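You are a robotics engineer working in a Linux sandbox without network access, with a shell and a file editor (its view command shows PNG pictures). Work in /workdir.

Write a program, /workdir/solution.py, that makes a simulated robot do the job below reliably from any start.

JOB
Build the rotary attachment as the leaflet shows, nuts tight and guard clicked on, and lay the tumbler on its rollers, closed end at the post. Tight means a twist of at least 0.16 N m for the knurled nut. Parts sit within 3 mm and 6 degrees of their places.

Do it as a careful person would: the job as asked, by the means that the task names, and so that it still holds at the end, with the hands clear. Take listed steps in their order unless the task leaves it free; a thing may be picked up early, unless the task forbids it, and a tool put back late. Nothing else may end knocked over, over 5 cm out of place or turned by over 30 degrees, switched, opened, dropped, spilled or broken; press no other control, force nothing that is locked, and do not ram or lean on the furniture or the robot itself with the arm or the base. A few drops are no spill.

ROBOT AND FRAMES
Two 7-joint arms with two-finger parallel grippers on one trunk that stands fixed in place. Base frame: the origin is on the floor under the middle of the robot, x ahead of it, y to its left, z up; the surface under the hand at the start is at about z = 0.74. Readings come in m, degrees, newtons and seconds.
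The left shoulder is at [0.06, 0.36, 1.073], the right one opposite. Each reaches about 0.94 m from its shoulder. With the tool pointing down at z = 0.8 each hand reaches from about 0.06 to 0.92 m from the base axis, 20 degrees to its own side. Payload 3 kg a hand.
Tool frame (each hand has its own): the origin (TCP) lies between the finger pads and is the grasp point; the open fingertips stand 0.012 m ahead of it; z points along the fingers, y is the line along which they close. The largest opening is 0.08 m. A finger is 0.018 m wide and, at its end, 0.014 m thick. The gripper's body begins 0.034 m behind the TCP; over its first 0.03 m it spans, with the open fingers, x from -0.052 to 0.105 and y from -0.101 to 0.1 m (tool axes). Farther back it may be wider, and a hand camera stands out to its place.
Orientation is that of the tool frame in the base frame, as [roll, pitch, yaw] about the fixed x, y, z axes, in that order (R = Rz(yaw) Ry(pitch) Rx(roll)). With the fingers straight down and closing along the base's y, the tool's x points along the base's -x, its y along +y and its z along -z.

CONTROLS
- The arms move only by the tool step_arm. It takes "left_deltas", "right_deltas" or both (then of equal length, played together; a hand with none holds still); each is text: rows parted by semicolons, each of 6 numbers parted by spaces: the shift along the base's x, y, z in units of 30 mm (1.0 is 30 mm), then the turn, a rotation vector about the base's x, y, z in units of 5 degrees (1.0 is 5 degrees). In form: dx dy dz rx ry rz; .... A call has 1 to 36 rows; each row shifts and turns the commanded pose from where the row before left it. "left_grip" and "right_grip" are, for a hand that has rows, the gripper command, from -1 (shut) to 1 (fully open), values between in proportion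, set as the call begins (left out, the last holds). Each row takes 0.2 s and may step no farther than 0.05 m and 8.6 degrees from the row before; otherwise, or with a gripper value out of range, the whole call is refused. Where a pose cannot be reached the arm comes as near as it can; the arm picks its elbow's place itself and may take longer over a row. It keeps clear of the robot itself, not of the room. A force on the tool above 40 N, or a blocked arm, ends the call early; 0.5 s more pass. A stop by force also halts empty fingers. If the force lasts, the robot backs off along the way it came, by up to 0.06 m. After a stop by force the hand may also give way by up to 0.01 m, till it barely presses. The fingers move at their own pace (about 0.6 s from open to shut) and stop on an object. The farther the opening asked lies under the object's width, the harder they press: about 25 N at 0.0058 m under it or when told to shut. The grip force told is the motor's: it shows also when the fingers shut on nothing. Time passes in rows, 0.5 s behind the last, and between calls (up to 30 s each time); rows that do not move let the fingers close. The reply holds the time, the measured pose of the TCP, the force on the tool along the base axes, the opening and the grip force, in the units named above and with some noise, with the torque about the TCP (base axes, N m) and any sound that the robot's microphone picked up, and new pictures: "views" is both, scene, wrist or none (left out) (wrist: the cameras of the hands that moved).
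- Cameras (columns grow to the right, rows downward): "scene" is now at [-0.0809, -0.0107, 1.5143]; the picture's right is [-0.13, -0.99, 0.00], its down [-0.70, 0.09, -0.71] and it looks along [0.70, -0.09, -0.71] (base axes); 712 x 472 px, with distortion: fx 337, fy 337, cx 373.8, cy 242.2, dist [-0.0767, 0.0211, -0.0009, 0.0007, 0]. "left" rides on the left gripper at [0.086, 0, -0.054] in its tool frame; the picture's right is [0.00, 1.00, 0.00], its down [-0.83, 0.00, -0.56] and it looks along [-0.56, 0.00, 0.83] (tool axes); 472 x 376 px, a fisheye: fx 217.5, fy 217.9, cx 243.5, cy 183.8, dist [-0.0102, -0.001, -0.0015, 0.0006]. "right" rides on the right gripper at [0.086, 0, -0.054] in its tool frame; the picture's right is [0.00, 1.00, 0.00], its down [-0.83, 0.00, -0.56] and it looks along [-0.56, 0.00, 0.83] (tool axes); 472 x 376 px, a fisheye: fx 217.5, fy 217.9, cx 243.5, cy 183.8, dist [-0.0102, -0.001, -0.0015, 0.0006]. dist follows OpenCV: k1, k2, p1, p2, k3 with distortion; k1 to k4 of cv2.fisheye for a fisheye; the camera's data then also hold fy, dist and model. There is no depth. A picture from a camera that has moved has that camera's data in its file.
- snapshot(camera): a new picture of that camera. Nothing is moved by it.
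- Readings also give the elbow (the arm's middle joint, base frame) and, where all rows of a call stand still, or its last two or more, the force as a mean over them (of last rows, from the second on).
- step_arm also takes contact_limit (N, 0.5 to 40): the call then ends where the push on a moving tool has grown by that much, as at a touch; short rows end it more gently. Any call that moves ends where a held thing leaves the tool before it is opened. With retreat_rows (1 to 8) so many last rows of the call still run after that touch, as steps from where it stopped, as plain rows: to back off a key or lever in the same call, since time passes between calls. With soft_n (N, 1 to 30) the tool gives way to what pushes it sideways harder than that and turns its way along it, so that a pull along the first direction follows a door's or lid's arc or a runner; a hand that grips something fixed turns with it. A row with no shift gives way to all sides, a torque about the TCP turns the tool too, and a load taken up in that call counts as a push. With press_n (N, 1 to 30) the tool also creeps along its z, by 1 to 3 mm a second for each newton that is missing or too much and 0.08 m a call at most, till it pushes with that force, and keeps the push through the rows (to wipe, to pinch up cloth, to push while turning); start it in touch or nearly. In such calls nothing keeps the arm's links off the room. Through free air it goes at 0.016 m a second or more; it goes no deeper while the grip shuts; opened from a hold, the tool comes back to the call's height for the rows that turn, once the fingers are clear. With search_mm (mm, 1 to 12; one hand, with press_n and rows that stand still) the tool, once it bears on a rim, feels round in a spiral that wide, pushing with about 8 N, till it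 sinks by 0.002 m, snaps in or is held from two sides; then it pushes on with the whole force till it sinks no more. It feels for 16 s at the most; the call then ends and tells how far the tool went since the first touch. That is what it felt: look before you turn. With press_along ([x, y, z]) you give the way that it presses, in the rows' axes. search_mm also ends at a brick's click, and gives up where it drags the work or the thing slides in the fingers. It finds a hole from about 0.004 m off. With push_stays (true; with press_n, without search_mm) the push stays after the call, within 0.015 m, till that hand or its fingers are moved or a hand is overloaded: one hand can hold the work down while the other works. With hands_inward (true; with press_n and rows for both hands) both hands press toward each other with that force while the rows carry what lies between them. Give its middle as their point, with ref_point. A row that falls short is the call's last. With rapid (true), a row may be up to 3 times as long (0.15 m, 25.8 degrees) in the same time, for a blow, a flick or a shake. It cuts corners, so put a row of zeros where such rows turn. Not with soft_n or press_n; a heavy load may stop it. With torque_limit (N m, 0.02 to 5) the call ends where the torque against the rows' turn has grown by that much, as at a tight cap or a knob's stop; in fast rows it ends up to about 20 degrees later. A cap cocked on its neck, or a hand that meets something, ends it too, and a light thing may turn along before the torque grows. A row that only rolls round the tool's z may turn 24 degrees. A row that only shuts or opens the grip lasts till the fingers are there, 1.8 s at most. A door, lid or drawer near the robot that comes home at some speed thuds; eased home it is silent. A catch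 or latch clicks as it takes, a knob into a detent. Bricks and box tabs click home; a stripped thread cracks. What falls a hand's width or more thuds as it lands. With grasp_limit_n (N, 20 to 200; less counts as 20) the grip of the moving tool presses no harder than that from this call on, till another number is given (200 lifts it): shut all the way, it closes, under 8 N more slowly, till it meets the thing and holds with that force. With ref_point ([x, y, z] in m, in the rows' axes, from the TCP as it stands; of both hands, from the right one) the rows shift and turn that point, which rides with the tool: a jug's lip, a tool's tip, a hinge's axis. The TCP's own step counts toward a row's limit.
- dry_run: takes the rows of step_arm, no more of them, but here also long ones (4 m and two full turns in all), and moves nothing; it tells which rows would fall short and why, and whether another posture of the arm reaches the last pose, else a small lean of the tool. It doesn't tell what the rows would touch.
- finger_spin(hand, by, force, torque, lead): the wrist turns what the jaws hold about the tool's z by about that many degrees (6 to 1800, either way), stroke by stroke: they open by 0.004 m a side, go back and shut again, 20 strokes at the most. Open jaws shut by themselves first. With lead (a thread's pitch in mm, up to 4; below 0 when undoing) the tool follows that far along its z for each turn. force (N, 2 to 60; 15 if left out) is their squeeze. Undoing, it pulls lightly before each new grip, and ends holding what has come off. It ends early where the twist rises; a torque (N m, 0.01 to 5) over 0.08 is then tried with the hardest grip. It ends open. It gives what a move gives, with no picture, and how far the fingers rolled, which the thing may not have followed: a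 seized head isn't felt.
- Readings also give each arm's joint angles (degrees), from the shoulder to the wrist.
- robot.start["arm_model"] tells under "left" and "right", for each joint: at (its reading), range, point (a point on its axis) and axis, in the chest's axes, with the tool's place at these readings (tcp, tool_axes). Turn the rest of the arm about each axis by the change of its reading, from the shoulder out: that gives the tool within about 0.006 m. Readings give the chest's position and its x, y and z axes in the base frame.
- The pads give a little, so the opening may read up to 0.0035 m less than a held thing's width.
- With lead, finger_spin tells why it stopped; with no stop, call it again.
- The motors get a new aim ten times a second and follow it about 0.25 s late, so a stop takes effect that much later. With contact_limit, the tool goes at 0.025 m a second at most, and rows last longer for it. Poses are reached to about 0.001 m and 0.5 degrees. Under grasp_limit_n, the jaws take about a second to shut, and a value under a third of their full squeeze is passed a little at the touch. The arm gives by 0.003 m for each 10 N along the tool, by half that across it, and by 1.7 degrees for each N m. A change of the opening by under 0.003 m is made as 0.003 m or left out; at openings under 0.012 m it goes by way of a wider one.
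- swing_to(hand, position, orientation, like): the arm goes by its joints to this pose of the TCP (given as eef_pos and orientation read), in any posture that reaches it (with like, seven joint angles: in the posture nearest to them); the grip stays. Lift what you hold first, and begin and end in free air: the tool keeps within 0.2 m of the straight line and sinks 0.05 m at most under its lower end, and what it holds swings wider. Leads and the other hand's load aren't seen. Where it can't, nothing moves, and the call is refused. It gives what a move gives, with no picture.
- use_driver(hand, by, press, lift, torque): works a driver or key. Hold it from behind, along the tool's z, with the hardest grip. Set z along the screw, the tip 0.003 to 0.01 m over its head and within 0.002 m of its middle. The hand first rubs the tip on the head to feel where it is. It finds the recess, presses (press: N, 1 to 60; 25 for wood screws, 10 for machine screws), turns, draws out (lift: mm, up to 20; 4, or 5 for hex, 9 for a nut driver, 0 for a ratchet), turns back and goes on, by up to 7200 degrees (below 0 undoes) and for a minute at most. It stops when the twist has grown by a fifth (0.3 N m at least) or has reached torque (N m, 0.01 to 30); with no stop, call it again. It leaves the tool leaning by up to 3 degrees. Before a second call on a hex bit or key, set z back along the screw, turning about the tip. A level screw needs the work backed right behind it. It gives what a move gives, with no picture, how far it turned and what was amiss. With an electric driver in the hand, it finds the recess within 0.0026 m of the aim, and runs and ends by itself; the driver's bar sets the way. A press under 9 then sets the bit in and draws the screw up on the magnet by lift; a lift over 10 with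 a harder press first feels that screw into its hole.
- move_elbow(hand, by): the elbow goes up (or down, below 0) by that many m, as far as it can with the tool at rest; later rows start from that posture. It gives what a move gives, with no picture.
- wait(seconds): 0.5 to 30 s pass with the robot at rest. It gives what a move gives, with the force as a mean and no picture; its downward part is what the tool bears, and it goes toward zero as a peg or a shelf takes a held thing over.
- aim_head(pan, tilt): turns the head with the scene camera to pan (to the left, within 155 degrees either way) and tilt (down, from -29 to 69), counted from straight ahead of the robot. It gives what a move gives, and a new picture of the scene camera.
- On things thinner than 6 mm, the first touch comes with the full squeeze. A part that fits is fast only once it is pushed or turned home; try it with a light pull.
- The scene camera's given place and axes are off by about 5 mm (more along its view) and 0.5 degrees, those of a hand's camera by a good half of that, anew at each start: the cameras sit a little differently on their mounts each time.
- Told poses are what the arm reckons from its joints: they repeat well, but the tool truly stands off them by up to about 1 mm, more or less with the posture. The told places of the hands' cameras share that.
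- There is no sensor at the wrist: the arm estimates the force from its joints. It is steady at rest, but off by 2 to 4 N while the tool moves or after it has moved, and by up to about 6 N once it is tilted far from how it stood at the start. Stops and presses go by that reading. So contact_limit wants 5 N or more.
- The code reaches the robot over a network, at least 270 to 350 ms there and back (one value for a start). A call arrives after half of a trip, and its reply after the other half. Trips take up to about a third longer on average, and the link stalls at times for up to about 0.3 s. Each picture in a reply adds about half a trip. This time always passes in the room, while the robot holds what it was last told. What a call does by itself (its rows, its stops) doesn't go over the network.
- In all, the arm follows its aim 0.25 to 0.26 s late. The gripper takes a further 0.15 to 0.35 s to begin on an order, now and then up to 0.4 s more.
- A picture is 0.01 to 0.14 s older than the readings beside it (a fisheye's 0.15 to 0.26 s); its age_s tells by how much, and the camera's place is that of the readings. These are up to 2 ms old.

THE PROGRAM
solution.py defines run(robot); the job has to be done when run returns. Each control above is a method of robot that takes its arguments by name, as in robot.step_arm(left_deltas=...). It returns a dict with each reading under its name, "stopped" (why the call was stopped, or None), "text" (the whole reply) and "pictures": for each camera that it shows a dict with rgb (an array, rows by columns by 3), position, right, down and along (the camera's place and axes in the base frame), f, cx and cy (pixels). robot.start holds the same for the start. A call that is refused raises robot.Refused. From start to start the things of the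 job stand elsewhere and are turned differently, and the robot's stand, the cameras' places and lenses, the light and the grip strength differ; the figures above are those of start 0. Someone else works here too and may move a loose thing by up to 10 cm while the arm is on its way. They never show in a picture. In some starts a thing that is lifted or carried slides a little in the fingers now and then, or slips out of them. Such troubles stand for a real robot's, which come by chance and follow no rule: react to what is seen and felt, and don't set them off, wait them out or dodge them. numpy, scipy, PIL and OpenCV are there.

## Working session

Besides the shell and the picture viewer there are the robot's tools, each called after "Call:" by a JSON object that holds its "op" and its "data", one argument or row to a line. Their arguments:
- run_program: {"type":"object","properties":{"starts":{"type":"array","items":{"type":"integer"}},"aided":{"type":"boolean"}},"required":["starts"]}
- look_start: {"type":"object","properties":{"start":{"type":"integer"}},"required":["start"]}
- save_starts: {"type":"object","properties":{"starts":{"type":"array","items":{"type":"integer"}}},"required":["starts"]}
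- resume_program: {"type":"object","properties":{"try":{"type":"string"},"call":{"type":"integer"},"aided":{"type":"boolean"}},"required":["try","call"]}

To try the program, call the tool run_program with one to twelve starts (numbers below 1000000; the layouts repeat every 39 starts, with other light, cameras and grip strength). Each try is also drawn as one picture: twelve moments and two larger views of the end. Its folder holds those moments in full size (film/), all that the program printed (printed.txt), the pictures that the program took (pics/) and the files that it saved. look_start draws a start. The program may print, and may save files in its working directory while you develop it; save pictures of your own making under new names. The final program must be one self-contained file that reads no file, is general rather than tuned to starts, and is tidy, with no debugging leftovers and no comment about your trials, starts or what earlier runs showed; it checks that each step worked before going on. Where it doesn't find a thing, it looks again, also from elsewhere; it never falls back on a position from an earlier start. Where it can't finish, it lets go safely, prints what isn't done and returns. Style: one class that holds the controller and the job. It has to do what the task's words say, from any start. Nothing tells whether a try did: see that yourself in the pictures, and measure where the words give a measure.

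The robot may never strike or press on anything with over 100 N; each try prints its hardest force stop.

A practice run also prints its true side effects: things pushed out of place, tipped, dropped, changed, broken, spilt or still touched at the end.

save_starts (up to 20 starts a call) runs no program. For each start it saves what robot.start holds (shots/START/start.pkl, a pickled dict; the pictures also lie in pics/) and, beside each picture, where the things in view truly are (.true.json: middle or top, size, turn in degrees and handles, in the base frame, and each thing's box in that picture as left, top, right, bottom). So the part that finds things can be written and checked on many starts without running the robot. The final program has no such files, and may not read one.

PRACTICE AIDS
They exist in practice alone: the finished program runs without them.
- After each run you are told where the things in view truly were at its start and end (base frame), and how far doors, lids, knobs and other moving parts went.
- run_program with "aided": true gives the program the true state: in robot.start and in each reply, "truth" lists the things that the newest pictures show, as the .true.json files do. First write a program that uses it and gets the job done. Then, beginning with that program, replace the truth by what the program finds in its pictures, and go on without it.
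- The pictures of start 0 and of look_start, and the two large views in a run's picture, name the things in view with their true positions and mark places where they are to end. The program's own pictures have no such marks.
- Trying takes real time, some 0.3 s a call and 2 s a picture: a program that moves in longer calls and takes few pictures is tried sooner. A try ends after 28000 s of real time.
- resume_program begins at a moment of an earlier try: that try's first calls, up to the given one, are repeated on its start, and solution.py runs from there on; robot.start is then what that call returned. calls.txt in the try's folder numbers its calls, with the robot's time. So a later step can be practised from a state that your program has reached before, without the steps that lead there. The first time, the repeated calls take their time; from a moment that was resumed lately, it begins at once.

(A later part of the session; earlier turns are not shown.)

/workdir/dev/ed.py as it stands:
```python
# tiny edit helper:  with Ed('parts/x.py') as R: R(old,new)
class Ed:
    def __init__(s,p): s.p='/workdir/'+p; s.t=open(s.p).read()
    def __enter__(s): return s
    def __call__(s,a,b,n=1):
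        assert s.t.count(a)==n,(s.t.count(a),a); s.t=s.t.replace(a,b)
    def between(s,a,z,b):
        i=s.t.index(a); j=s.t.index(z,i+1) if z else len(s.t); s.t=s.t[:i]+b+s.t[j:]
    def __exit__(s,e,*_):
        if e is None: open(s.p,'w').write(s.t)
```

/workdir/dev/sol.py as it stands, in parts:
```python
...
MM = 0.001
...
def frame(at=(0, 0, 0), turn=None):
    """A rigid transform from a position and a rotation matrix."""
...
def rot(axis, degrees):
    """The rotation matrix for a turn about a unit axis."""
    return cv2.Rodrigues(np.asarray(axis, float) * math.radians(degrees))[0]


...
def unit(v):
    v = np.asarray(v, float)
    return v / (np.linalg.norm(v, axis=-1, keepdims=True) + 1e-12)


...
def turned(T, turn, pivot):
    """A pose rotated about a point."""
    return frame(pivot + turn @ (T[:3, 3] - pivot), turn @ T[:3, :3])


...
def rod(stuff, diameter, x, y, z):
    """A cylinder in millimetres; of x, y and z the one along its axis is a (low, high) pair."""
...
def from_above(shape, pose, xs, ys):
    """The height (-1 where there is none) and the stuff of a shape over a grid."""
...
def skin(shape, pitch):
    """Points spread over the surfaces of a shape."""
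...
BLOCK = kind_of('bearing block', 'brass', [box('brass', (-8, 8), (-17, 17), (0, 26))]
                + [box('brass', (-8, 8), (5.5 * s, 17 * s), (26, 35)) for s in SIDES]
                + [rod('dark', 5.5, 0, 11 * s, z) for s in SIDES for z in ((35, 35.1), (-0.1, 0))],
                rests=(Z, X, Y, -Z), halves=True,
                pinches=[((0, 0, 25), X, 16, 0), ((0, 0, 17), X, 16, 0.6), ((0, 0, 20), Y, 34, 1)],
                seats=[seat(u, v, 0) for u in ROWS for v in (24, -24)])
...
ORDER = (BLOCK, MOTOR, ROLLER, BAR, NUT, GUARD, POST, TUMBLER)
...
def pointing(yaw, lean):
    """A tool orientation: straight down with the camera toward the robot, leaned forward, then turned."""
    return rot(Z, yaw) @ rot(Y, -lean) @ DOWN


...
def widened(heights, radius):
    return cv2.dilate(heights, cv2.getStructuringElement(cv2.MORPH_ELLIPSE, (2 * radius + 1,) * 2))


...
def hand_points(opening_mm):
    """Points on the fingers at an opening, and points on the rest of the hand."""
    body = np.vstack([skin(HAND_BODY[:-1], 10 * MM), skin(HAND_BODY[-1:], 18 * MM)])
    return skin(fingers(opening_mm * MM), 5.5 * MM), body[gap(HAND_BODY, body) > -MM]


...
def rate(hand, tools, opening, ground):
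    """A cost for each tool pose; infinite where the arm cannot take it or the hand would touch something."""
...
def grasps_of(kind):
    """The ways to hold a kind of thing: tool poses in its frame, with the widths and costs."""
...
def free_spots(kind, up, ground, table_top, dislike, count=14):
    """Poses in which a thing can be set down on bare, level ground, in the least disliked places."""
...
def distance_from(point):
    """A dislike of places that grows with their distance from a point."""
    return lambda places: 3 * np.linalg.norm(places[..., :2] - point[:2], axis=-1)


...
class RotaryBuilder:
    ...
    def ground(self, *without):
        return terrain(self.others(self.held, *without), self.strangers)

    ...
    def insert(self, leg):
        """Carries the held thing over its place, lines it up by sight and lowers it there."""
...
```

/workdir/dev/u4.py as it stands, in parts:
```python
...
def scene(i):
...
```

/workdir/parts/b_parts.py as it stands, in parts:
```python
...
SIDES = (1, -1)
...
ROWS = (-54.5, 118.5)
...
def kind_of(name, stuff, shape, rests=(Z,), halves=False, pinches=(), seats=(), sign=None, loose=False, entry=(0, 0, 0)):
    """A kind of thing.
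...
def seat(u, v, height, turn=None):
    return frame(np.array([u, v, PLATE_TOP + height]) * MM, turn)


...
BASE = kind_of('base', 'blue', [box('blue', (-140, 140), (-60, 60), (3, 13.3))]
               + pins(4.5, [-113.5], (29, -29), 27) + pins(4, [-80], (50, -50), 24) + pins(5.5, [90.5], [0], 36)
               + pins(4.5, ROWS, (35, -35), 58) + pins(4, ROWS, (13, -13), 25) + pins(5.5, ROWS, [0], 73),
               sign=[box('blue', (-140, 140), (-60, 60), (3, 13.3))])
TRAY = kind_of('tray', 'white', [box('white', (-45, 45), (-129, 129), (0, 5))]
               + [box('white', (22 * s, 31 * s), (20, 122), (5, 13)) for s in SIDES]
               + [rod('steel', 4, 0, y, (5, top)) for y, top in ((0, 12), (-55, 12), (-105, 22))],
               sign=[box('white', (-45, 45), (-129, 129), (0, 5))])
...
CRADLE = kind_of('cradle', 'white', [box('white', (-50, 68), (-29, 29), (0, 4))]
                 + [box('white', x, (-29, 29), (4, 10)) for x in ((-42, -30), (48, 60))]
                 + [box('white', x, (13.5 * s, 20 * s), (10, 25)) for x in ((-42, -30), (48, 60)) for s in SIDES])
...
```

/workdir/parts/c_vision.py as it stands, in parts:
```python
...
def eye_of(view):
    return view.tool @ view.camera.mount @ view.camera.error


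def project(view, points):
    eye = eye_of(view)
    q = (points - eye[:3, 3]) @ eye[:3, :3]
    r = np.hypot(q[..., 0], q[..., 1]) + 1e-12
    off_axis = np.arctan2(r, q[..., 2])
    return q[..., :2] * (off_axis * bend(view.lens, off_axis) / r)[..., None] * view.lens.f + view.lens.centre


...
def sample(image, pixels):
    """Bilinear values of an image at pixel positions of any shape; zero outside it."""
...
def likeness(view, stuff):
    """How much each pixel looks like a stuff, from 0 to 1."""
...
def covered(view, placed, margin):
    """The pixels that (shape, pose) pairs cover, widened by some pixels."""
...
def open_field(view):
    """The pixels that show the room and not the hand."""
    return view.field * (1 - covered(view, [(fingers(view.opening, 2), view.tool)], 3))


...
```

View /workdir/dev/m.png

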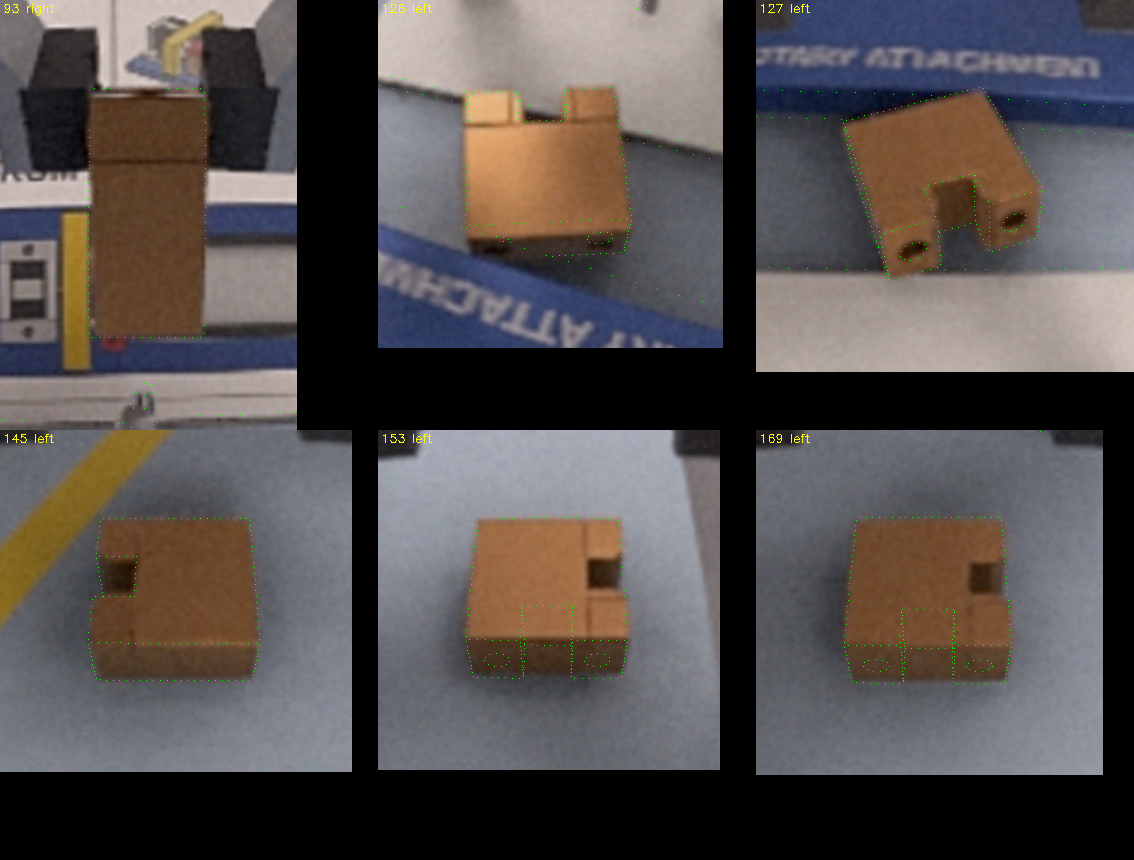

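```bash
cd /workdir/dev; cat ev.py; cat v13.py v9.py; grep -h "held(" ../runs/01[6-9]*/trace.txt | awk '{print}' | sed 's/  */ /g' | awk -F'[][]' '{split($2,a," "); m=(a[1]^2+a[2]^2+a[3]^2)^.5; split($3,b,")"); if (m>2.4 || b[1]+0>2) print}' | cut -c1-150
```

```text
# replays survey + near vision of logged runs against the truth
from lg import *
import sol
def terr(rep,t):
    c=[(middle(t)-u['centre']-np.array([0,0,.0005*(t.kind in(BLOCK,NUT))+.002*(t.kind is BASE)]),u) for u in truths(rep) if TRUE.get(u['name']) is t.kind]
    if not c: return None,None
    d,u=min(c,key=lambda e:np.linalg.norm(e[0])); return d*1000,u
def survey(r,verbose=True):
    L=log(r); b=RotaryBuilder(Fake); V=[]; T=[]
    for e in L:
        if e['n']==0 or e['stack'].startswith('survey'):
            b.reply=reply_of(e); T+=truths(b.reply)
            for h in b.reply['pictures']:
                if h in HANDS:
                    v=b.view(h); v.rgb=b.reply['pictures'][h]['rgb']; v.name='%d%s'%(e['n'],h[0])
                    if e['n']: V.append(v)
    t0=time.time(); b.map_table(V); b.V=V
    if verbose:
        print(r,'%.0fs'%(time.time()-t0),[np.r_[c.error[:3,3],rotvec(c.error[:3,:3])]*1000 for c in b.cameras.values()])
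        print('  ','; '.join('%s q%.2f %s'%(t.kind.name.split()[-1],t.quality,'' if (d:=terr({'truth':T},t)[0]) is None else np.round(d,1)) for t in b.things if t.kind is not CRADLE))
        print('   MISSING',[k.name for k in (TRAY,LEAFLET)+ORDER if len(b.loose(k))<(len(k.seats) or 1)])
    return b
def near(r,C,verbose):
    L=log(r); S={}
    for e in L[:-1]:
        for h in (e['reply'].get('pictures') or {}):
            if h not in HANDS or not e['n']: continue
            if e['stack'].endswith('take>travel'):
                b=state(r,e['n']); b.cameras=C; v=b.view(h); t=min([t for t in b.things if t.kind.seats],key=lambda t:np.linalg.norm(middle(t)-carry(v.tool,(0,0,.06))))
                b.locate(t,[v],NEAR_SPANS); d,u=terr(b.reply,t)
                if d is not None and t.quality>.3:
                    d=d@v.tool[:3,:3]; S.setdefault('pick',[]).append(d)
                    if verbose: print(e['n'],h[0],'pick',t.kind.name,'q%.2f'%t.quality,d,'tilt %.1f/%s'%(angle(t.pose[:3,2],Z),u['tilt']))
            if e['stack'].endswith('insert>travel'):
                b=state(r,e['n']); b.cameras=C; v=b.view(h); t=b.held; t.pose=v.tool@t.in_hand
                try: b.sight_held(v)
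                except RuntimeError as x: print(e['n'],x)
                b.sight_base([v]); d,u=terr(b.reply,t); db,_=terr(b.reply,b.base)
                if d is None or db is None: continue
                S.setdefault('held',[]).append(d@v.tool[:3,:3]); S.setdefault('rel',[]).append((d-db)@v.tool[:3,:3]); S.setdefault('base',[]).append(db)
                if verbose: print(e['n'],h[0],'held',t.kind.name,'q%.2f'%t.quality,d,'tilt %.1f/%s'%(angle(t.pose[:3,2],Z),u['tilt']),'base q%.2f'%b.base.quality,db,'rel',d-db)
    for k,a in S.items(): print('  ',k,len(a),'mean',np.mean(a,0),'sd',np.std(a,0))
if __name__=='__main__':
    for r in sys.argv[2:]:
        b=survey(r)
        if 'n' in sys.argv[1]: near(r,b.cameras,'v' in sys.argv[1])
from ev import *
from v9 import hmap
ims=[]
for r in sys.argv[1:]:
    b=survey(r); ims.append(cv2.resize(hmap(b),None,fx=.55,fy=.55,interpolation=cv2.INTER_AREA))
    for t in b.things: vars(t).pop('relief',None)
    import sol; open('map_%s.pkl'%r.split('start')[1],'wb').write(sol._dumps((b.things,b.strangers,b.desk,b.table_top)))
cv2.imwrite('m.png',np.vstack([np.hstack(ims[i:i+2]) for i in range(0,len(ims),2)]))
# height map of a logged state, seen from above (x up, y left)
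from lg import *
def hmap(b,marks=()):
    H=relief_of(b.things,b.strangers); K=relief_of(b.things)
    g=np.clip((H-TABLE)/0.12,0,1)**.6*255
    im=np.dstack([g*(H<=K),g*(H<=K),g]).astype(np.uint8); im[(H<=TABLE)&b.table_top]=(40,60,40); im[(H<=TABLE)&b.desk]=(90,50,30)
    for p in marks: cv2.circle(im,((np.array(p)[1::-1]-MAP_CORNER[::-1])/MM).astype(int).tolist(),28,(0,255,0),1)
    return im[150:800,100:1400][::-1,::-1].copy()
if __name__=='__main__':
    r=sys.argv[1]; b=state(r,int(sys.argv[2])); im=hmap(b,eval(sys.argv[3]) if len(sys.argv)>3 else ())
    ims=[reply_of(entry(r,int(n)))['pictures'] for n in sys.argv[4:]]
    ims=[cv2.resize(list(p.values())[0]['rgb'][::-1,::-1,::-1],(650,518)) for p in ims]
    cv2.imwrite('m.png',np.vstack([im]+([np.hstack(ims)] if len(ims)==2 else [])))
 467 1344.4 held(slid [ 4.9 -0.1 -2.8] 2.1) stop post q0.71 [ 761 -128 847] err [-1.4 -6. 1.8] yaw 78.6/18.0 tilt 1.9/1
 484 1384.5 held(slid [ 5.8 -0. -2.2] 7.1) stop post q0.71 [ 761 -128 848] err [-0.9 -7. 2.5] yaw 78.7/18.0 tilt 7.0/6
 112 351.5 held(slid [ 2. 0.1 -3.4] 0.2) knurled nut q0.82 [807 109 832] err [-0.4 0.3 0.1] yaw -156.0/-22.0 tilt 0.1/1
 249 791.3 held(slid [ 1.9 0. -5.2] 2.4) knurled nut q0.77 [785 -65 833] err [-1.4 -1.2 1.4] yaw 38.5/129.0 tilt 2.3/2
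 95 307.0 held(slid [ 1.8 -0. -1.6] 0.7) keeper bar q0.88 [745 205 828] err [-1.8 -0.1 1.7] yaw 89.3/-91.0 tilt 0.5/0
 171 502.4 held(slid [ 0.4 0.1 -0.8] 3.0) knurled nut q0.81 [803 40 829] err [ 0.3 -0.3 0.5] yaw 168.0/-123.0 tilt 3.2/4
 258 727.4 held(slid [0.4 0.2 3.9] 1.8) gear guard q0.83 [794 239 823] err [ 1.1 -1. 1. ] yaw -88.3/-88.0 tilt 1.7/0
 324 1002.2 held(slid [-5.6 0. 5.8] 7.5) tumbler q0.83 [797 141 822] err [-0.2 0.4 0.3] yaw 89.5/169.0 tilt 83.0/84
 24 93.1 held(slid [ 0.7 0.1 -0.2] 5.1) bearing block q0.75 [769 71 839] err [-2.7 0.9 0.3] yaw 84.9/-95.0 tilt 5.0/0
 61 195.4 held(slid [-1.3 -0. 0.4] 5.2) bearing block q0.81 [790 -45 824] err [-1.5 -0.3 0.9] yaw 95.2/96.0 tilt 5.2/0
 77 234.3 held(slid [-0.9 0.1 0.1] 3.2) bearing block q0.77 [790 -45 826] err [-1. 0.3 1.5] yaw 95.5/96.0 tilt 3.0/2
 198 608.2 held(slid [-0.7 -0. -0.7] 6.3) knurled nut q0.71 [797 126 830] err [-1. -0.1 0.9] yaw -129.1/-63.0 tilt 6.2/0
 14 61.0 held(slid [-2.4 0. 0.7] 2.3) bearing block q0.82 [878 116 839] err [-0.2 0.3 0.9] yaw 86.2/87.0 tilt 2.3/0
 51 170.6 held(slid [ 0.3 0. -0.8] 2.3) bearing block q0.77 [833 -10 839] err [-1.8 0.1 0.7] yaw 94.5/-86.0 tilt 2.4/1
 89 309.1 held(slid [-2.7 0.1 -0.6] 0.0) roller q0.77 [826 87 836] err [-0.5 0.3 2. ] yaw -176.2/-175.0 tilt 89.9/88
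 108 369.3 held(slid [3.5 0.1 8.9] 12.9) roller q0.76 [779 82 827] err [-0.7 0.3 -0.3] yaw 115.0/-175.0 tilt 77.2/78
 158 531.4 held(slid [ 0.6 -0.1 -2.7] 0.0) keeper bar q0.72 [ 776 -104 829] err [-1.4 -0.2 2.5] yaw -96.3/84.0 tilt 0.2/0
 93 330.8 held(slid [ 4.6 0.1 -0. ] 21.0) bearing block q0.82 [859 -57 836] err [-5. -0.2 -2. ] yaw 86.3/-93.0 tilt 21.0/0
 90 329.7 held(slid [ 0.1 -0.1 -2.7] 1.9) roller q0.72 [721 43 813] err [-0.2 -1.6 2.9] yaw -158.4/-178.0 tilt 91.7/90
```

```bash
cd /workdir; cp -r parts dev/parts_019
cd dev; cat > /tmp/t.py <<'EOF'
import sys; sys.path.insert(0,'/workdir/dev')
from u4 import *
for k in ORDER:
    t0=time.time(); g=grasps_of(k); print(k.name,len(g.tool),'%.1f'%(time.time()-t0),len(k.skin))
print([len(p) for p in hand_points(30)])
b=scene(0); g=b.ground(); t0=time.time(); g=b.ground(); print('ground',time.time()-t0)
tools=np.array([frame((.65+.1*np.random.rand(),.2+.1*np.random.rand(),.77),pointing(np.random.rand()*90,20)) for _ in range(3000)])
t0=time.time(); c=rate('left',tools,.03,g); print(time.time()-t0,np.isfinite(c).mean())
t0=time.time(); s=free_spots(BLOCK,X,g,b.desk,distance_from(np.array([.68,.1]))); print(len(s),time.time()-t0)
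EOF
python3 /tmp/t.py; grep -h "^end" ../runs/01[89]*/printed.txt
```

```text
bearing block 576 0.6 520
motor 1330 3.6 2064
roller 320 0.5 1622
keeper bar 658 0.6 438
knurled nut 136 0.1 248
gear guard 648 0.5 912
stop post 238 0.2 500
tumbler 394 0.3 2642
[524, 1182]
ground 0.0331270694732666
0.09382915496826172 0.2776666666666667
126 0.06354975700378418
end 342 calls 1055.0 s; cpu 56
end 79 calls 233.6 s; cpu 27
end 397 calls 1148.8 s; cpu 52
end 137 calls 435.0 s; cpu 45
end 339 calls 928.0 s; cpu 59
end 63 calls 181.7 s; cpu 25
end 193 calls 640.9 s; cpu 82
end 136 calls 478.6 s; cpu 74
end 149 calls 477.8 s; cpu 66
end 182 calls 529.8 s; cpu 88
end 133 calls 425.9 s; cpu 47
end 185 calls 612.6 s; cpu 55
end 137 calls 406.4 s; cpu 45
end 187 calls 451.4 s; cpu 62
end 142 calls 430.4 s; cpu 46
end 210 calls 552.6 s; cpu 72
end 178 calls 633.5 s; cpu 96
end 148 calls 480.4 s; cpu 65
```

```bash
cd /workdir/dev; cat > /tmp/e1.py <<'EOF'
import sys; sys.path.insert(0,'/workdir/dev')
from ed import Ed
with Ed('parts/b_parts.py') as R:
    R.between('def kind_of(','def seat(','''def kind_of(name, stuffs, shape, rests=(Z,), halves=False, twins=(), pinches=(), seats=(), sign=None, loose=False, entry=(0, 0, 0)):
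    """A kind of thing.

    stuffs: the colours it is found by; rests: the own axes that can point up; halves: whether half a
    turn about its z leaves it the same; twins: turns (axis, degrees) after which it looks nearly the
    same; pinches: (point in mm, closing axis, width in mm, cost); seats: its places in the plate's
    frame; sign: the shape to scan for, if not the whole; loose: whether it often lies askew; entry:
    where it is lowered to, from its seat, in mm.
    """
    is_round = all(solid.round for solid in shape)
    points = skin(shape, 4 * MM)
    bulk = max(shape, key=lambda solid: solid.half.prod()).stuff
    body = skin([solid for solid in shape if solid.stuff == bulk], 8 * MM)
    core = (body.min(0) + body.max(0)) / 2
    turns = range(0, 360, 15) if is_round else (0, 180) if halves else (0,)
    return Record(name=name, stuffs=stuffs.split(), shape=shape, rests=rests, round=is_round, pinches=pinches,
                  turns=np.array([frame(turn=rot(Z, a)) for a in turns]), twins=[turned(np.eye(4), rot(*twin), core) for twin in twins],
                  seats=seats, sign=sign or shape, loose=loose, entry=np.array(entry) * MM, skin=points, core=core,
                  middle=(points.min(0) + points.max(0)) / 2, radius=np.linalg.norm(np.ptp(points, axis=0)) / 2)


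def thing_of(kind, pose, tumbled=False):
    """A thing that is not built in yet. One that has tumbled may lie any way up."""
    return Record(kind=kind, pose=pose, seat=None, quality=0, tumbled=tumbled)


''')
    R('''                rests=(Z, X, Y, -Z), halves=True,
                pinches=[((0, 0, 25), X, 16, 0), ((0, 0, 17), X, 16, 0.6), ((0, 0, 20), Y, 34, 1)],''',
'''                rests=(Z, X, Y, -Z), halves=True, twins=[(X, 90), (X, 180), (X, 270)],
                pinches=[((0, 0, 25), X, 16, 0), ((0, 0, 17), X, 16, 0.6), ((0, 0, 20), Y, 34, 1), ((0, 0, 28), Y, 34, 1.5),
                         ((0, 0, 9), Y, 34, 1.5)] + [((0, 8 * s, z), X, 16, 2) for s in SIDES for z in (9, 25)],''')
    R('''                rests=(Z, X, -Z),
                pinches=[((0, 0, 32), Y, 41, 0), ((0, 0, 43), X, 42, 1)]
                + [((0, y * s, z), X, 42, 3) for y, z in ((16, 40), (20, 30), (20, 18)) for s in SIDES],''',
'''                rests=(Z, X, -Z, unit([0, 0.93, -0.367]), unit([0, -0.93, -0.367]), -X), twins=[(Z, 180)],
                pinches=[((0, 0, 32), Y, 41, 0), ((0, 0, 43), X, 42, 1), ((0, 0, 4), X, 42, 3)]
                + [((10 * s, 0, 34), Y, 41, 2) for s in SIDES]
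                + [((0, y * s, z), X, 42, 3) for y, z in ((16, 40), (20, 30), (20, 18), (24, 5)) for s in SIDES],''')
    R("rests=(X,), loose=True, pinches=[((0, 0, 8 + d), Y, 26, abs(d) / 40) for d in (0, -20, 20, -55, 60)],",
      "rests=(X,), loose=True, twins=[(X, 180)],\n                 pinches=[((0, 0, 8 + d), Y, 26, abs(d) / 40) for d in (0, -20, 20, -55, 60)],")
    R('''              + [rod('dark', d, 0, y, (10.3, 10.4)) for d, y in ((6.5, 0), (5.5, 35), (5.5, -35))],
              rests=(Z, X), halves=True, loose=True,
              pinches=[((0, y, 8), X, 16, abs(y) / 25) for y in (0, 14, -14, 30, -30)], seats=[seat(u, 0, 35) for u in ROWS])''',
'''              + [rod('dark', d, 0, y, z) for d, y in ((6.5, 0), (5.5, 35), (5.5, -35)) for z in ((10.3, 10.4), (-0.1, 0))],
              rests=(Z, X), halves=True, loose=True, twins=[(Y, 90)],
              pinches=[((0, y, 8), X, 16, abs(y) / 25) for y in (0, 14, -14, 30, -30)] + [((6, 0, 5.15), Z, 10, 1)],
              seats=[seat(u, 0, 35) for u in ROWS])''')
    R("rests=(Z, unit(X + Z), X, -Z), loose=True, pinches=[((0, 0, 11), Y, 22, 0)], seats=[seat(u, 0, 45) for u in ROWS], entry=(0, 0, 6))",
      "rests=(Z, unit(X + Z), X, -Z), loose=True, twins=[(X, 180)], pinches=[((0, 0, 11), Y, 22, 0)],\n              seats=[seat(u, 0, 45) for u in ROWS], entry=(0, 0, 6))")
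    R("+ [((0, 49 * s, 25), Y, 14, 2) for s in SIDES],","+ [((0, 49 * s, z), Y, 14, 2) for s in SIDES for z in (12, 22, 29)],")
    R('''POST = kind_of('stop post', 'green', [rod('white', 10, 0, 0, (0, 1.6)), rod('white', 13.9, 0, 0, (1.6, 78)), rod('green', 13.9, 0, 0, (78, 95.5))],''',
'''POST = kind_of('stop post', 'green white', [rod('white', 10, 0, 0, (0, 1.6)), rod('white', 13.9, 0, 0, (1.6, 78)),
                                            rod('green', 13.9, 0, 0, (78, 95.5))],''')
    R('''kind_of('tumbler', 'black', [rod('mirror', 57, 0, 0, (0, 112)), rod('black', 53.8, 0, 0, (112, 112.1))],
                  rests=(Z, X), ''','''kind_of('tumbler', 'black mirror', [rod('mirror', 56.4, 0, 0, (0, 112)), rod('black', 53.2, 0, 0, (112, 112.1))],
                  rests=(Z, X, -Z), twins=[(X, 180)],
                  ''')
with Ed('parts/c_vision.py') as R:
    R.between("    stuff = kind.stuff if (stuffs","    floor = np.stack(",'''    shown = [stuff for stuff in kind.stuffs if (stuffs == stuff).sum() > 0.13 * (heights > 0).sum()] or [stuffs[half, half]]
''')
    R.between("    grid = floor + np.array(levels)","    steps = 1 if kind.round",'''    free = [open_field(view) * (1 - covered(view, [(t.kind.shape, t.pose) for t in known if t.kind not in (BASE, TRAY, CRADLE)], 1))
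            for view in views]
    layers = []
    for stuff in shown:
        core = (stuffs == stuff).astype(np.float32)
        rim = widened(core, 4) - widened(core, 1)
        levels = [np.median(heights[core > 0]) - 2 * MM]
        if all(solid.stuff in (stuff, 'dark') for solid in kind.sign):
            depths = from_above(kind.sign, frame(turn=rot(X, 180)) @ model, ticks, -ticks)[0]
            levels.append(2 * MM - np.median(depths[core > 0]))
        grid = floor + np.array(levels)[:, None, None, None] * Z
        votes, weights = np.full(floor.shape[:2], 0.0), np.full(floor.shape[:2], 0.05)
        for view, field in zip(views, free):
            pixels = project(view, grid)
            weight = sample(field, pixels).min(0) * (0.25 / np.linalg.norm(grid[0] - eye_of(view)[:3, 3], axis=2)) ** 2
            votes += weight * sample(likeness(view, stuff), pixels).min(0)
            weights += weight
        layers.append((((votes / weights) ** 2).astype(np.float32), core / core.sum() - 0.9 * rim / rim.sum()))
''')
    R("np.full(evidence.shape, -1, np.float32), np.zeros(evidence.shape)","np.full(floor.shape[:2], -1, np.float32), np.zeros(floor.shape[:2])")
    R('''        kernel = cv2.warpAffine(pattern, cv2.getRotationMatrix2D((half, half), yaw, 1), pattern.shape)
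        score = cv2.filter2D(evidence, -1, kernel, borderType=cv2.BORDER_CONSTANT)
''','''        warp = cv2.getRotationMatrix2D((half, half), yaw, 1)
        score = np.min([cv2.filter2D(evidence, -1, cv2.warpAffine(pattern, warp, pattern.shape), borderType=cv2.BORDER_CONSTANT)
                        * (1 + 2 * rank) + 0.1 * rank for rank, (evidence, pattern) in enumerate(layers)], 0)
''')
EOF
python3 /tmp/e1.py; grep -n "\.stuff\b\|pivot" ../parts/*.py | grep -v "solid.stuff\|edges.stuff\|solids.stuff" | cut -c1-160
```

```text
../parts/a_geom.py:72:def turned(T, turn, pivot):
../parts/a_geom.py:74:    return frame(pivot + turn @ (T[:3, 3] - pivot), turn @ T[:3, :3])
../parts/a_geom.py:100:    return Record(owner=np.array([r[0] for r in rows]), stuff=np.array([r[1].stuff for r in rows]),
../parts/b_parts.py:20:    bulk = max(shape, key=lambda solid: solid.half.prod()).stuff
../parts/e_job.py:195:                tried = [Record(kind=kind, pose=turned(guess, rot(Z, flip), carry(guess, kind.pivot)), seat=None, up=up)
```

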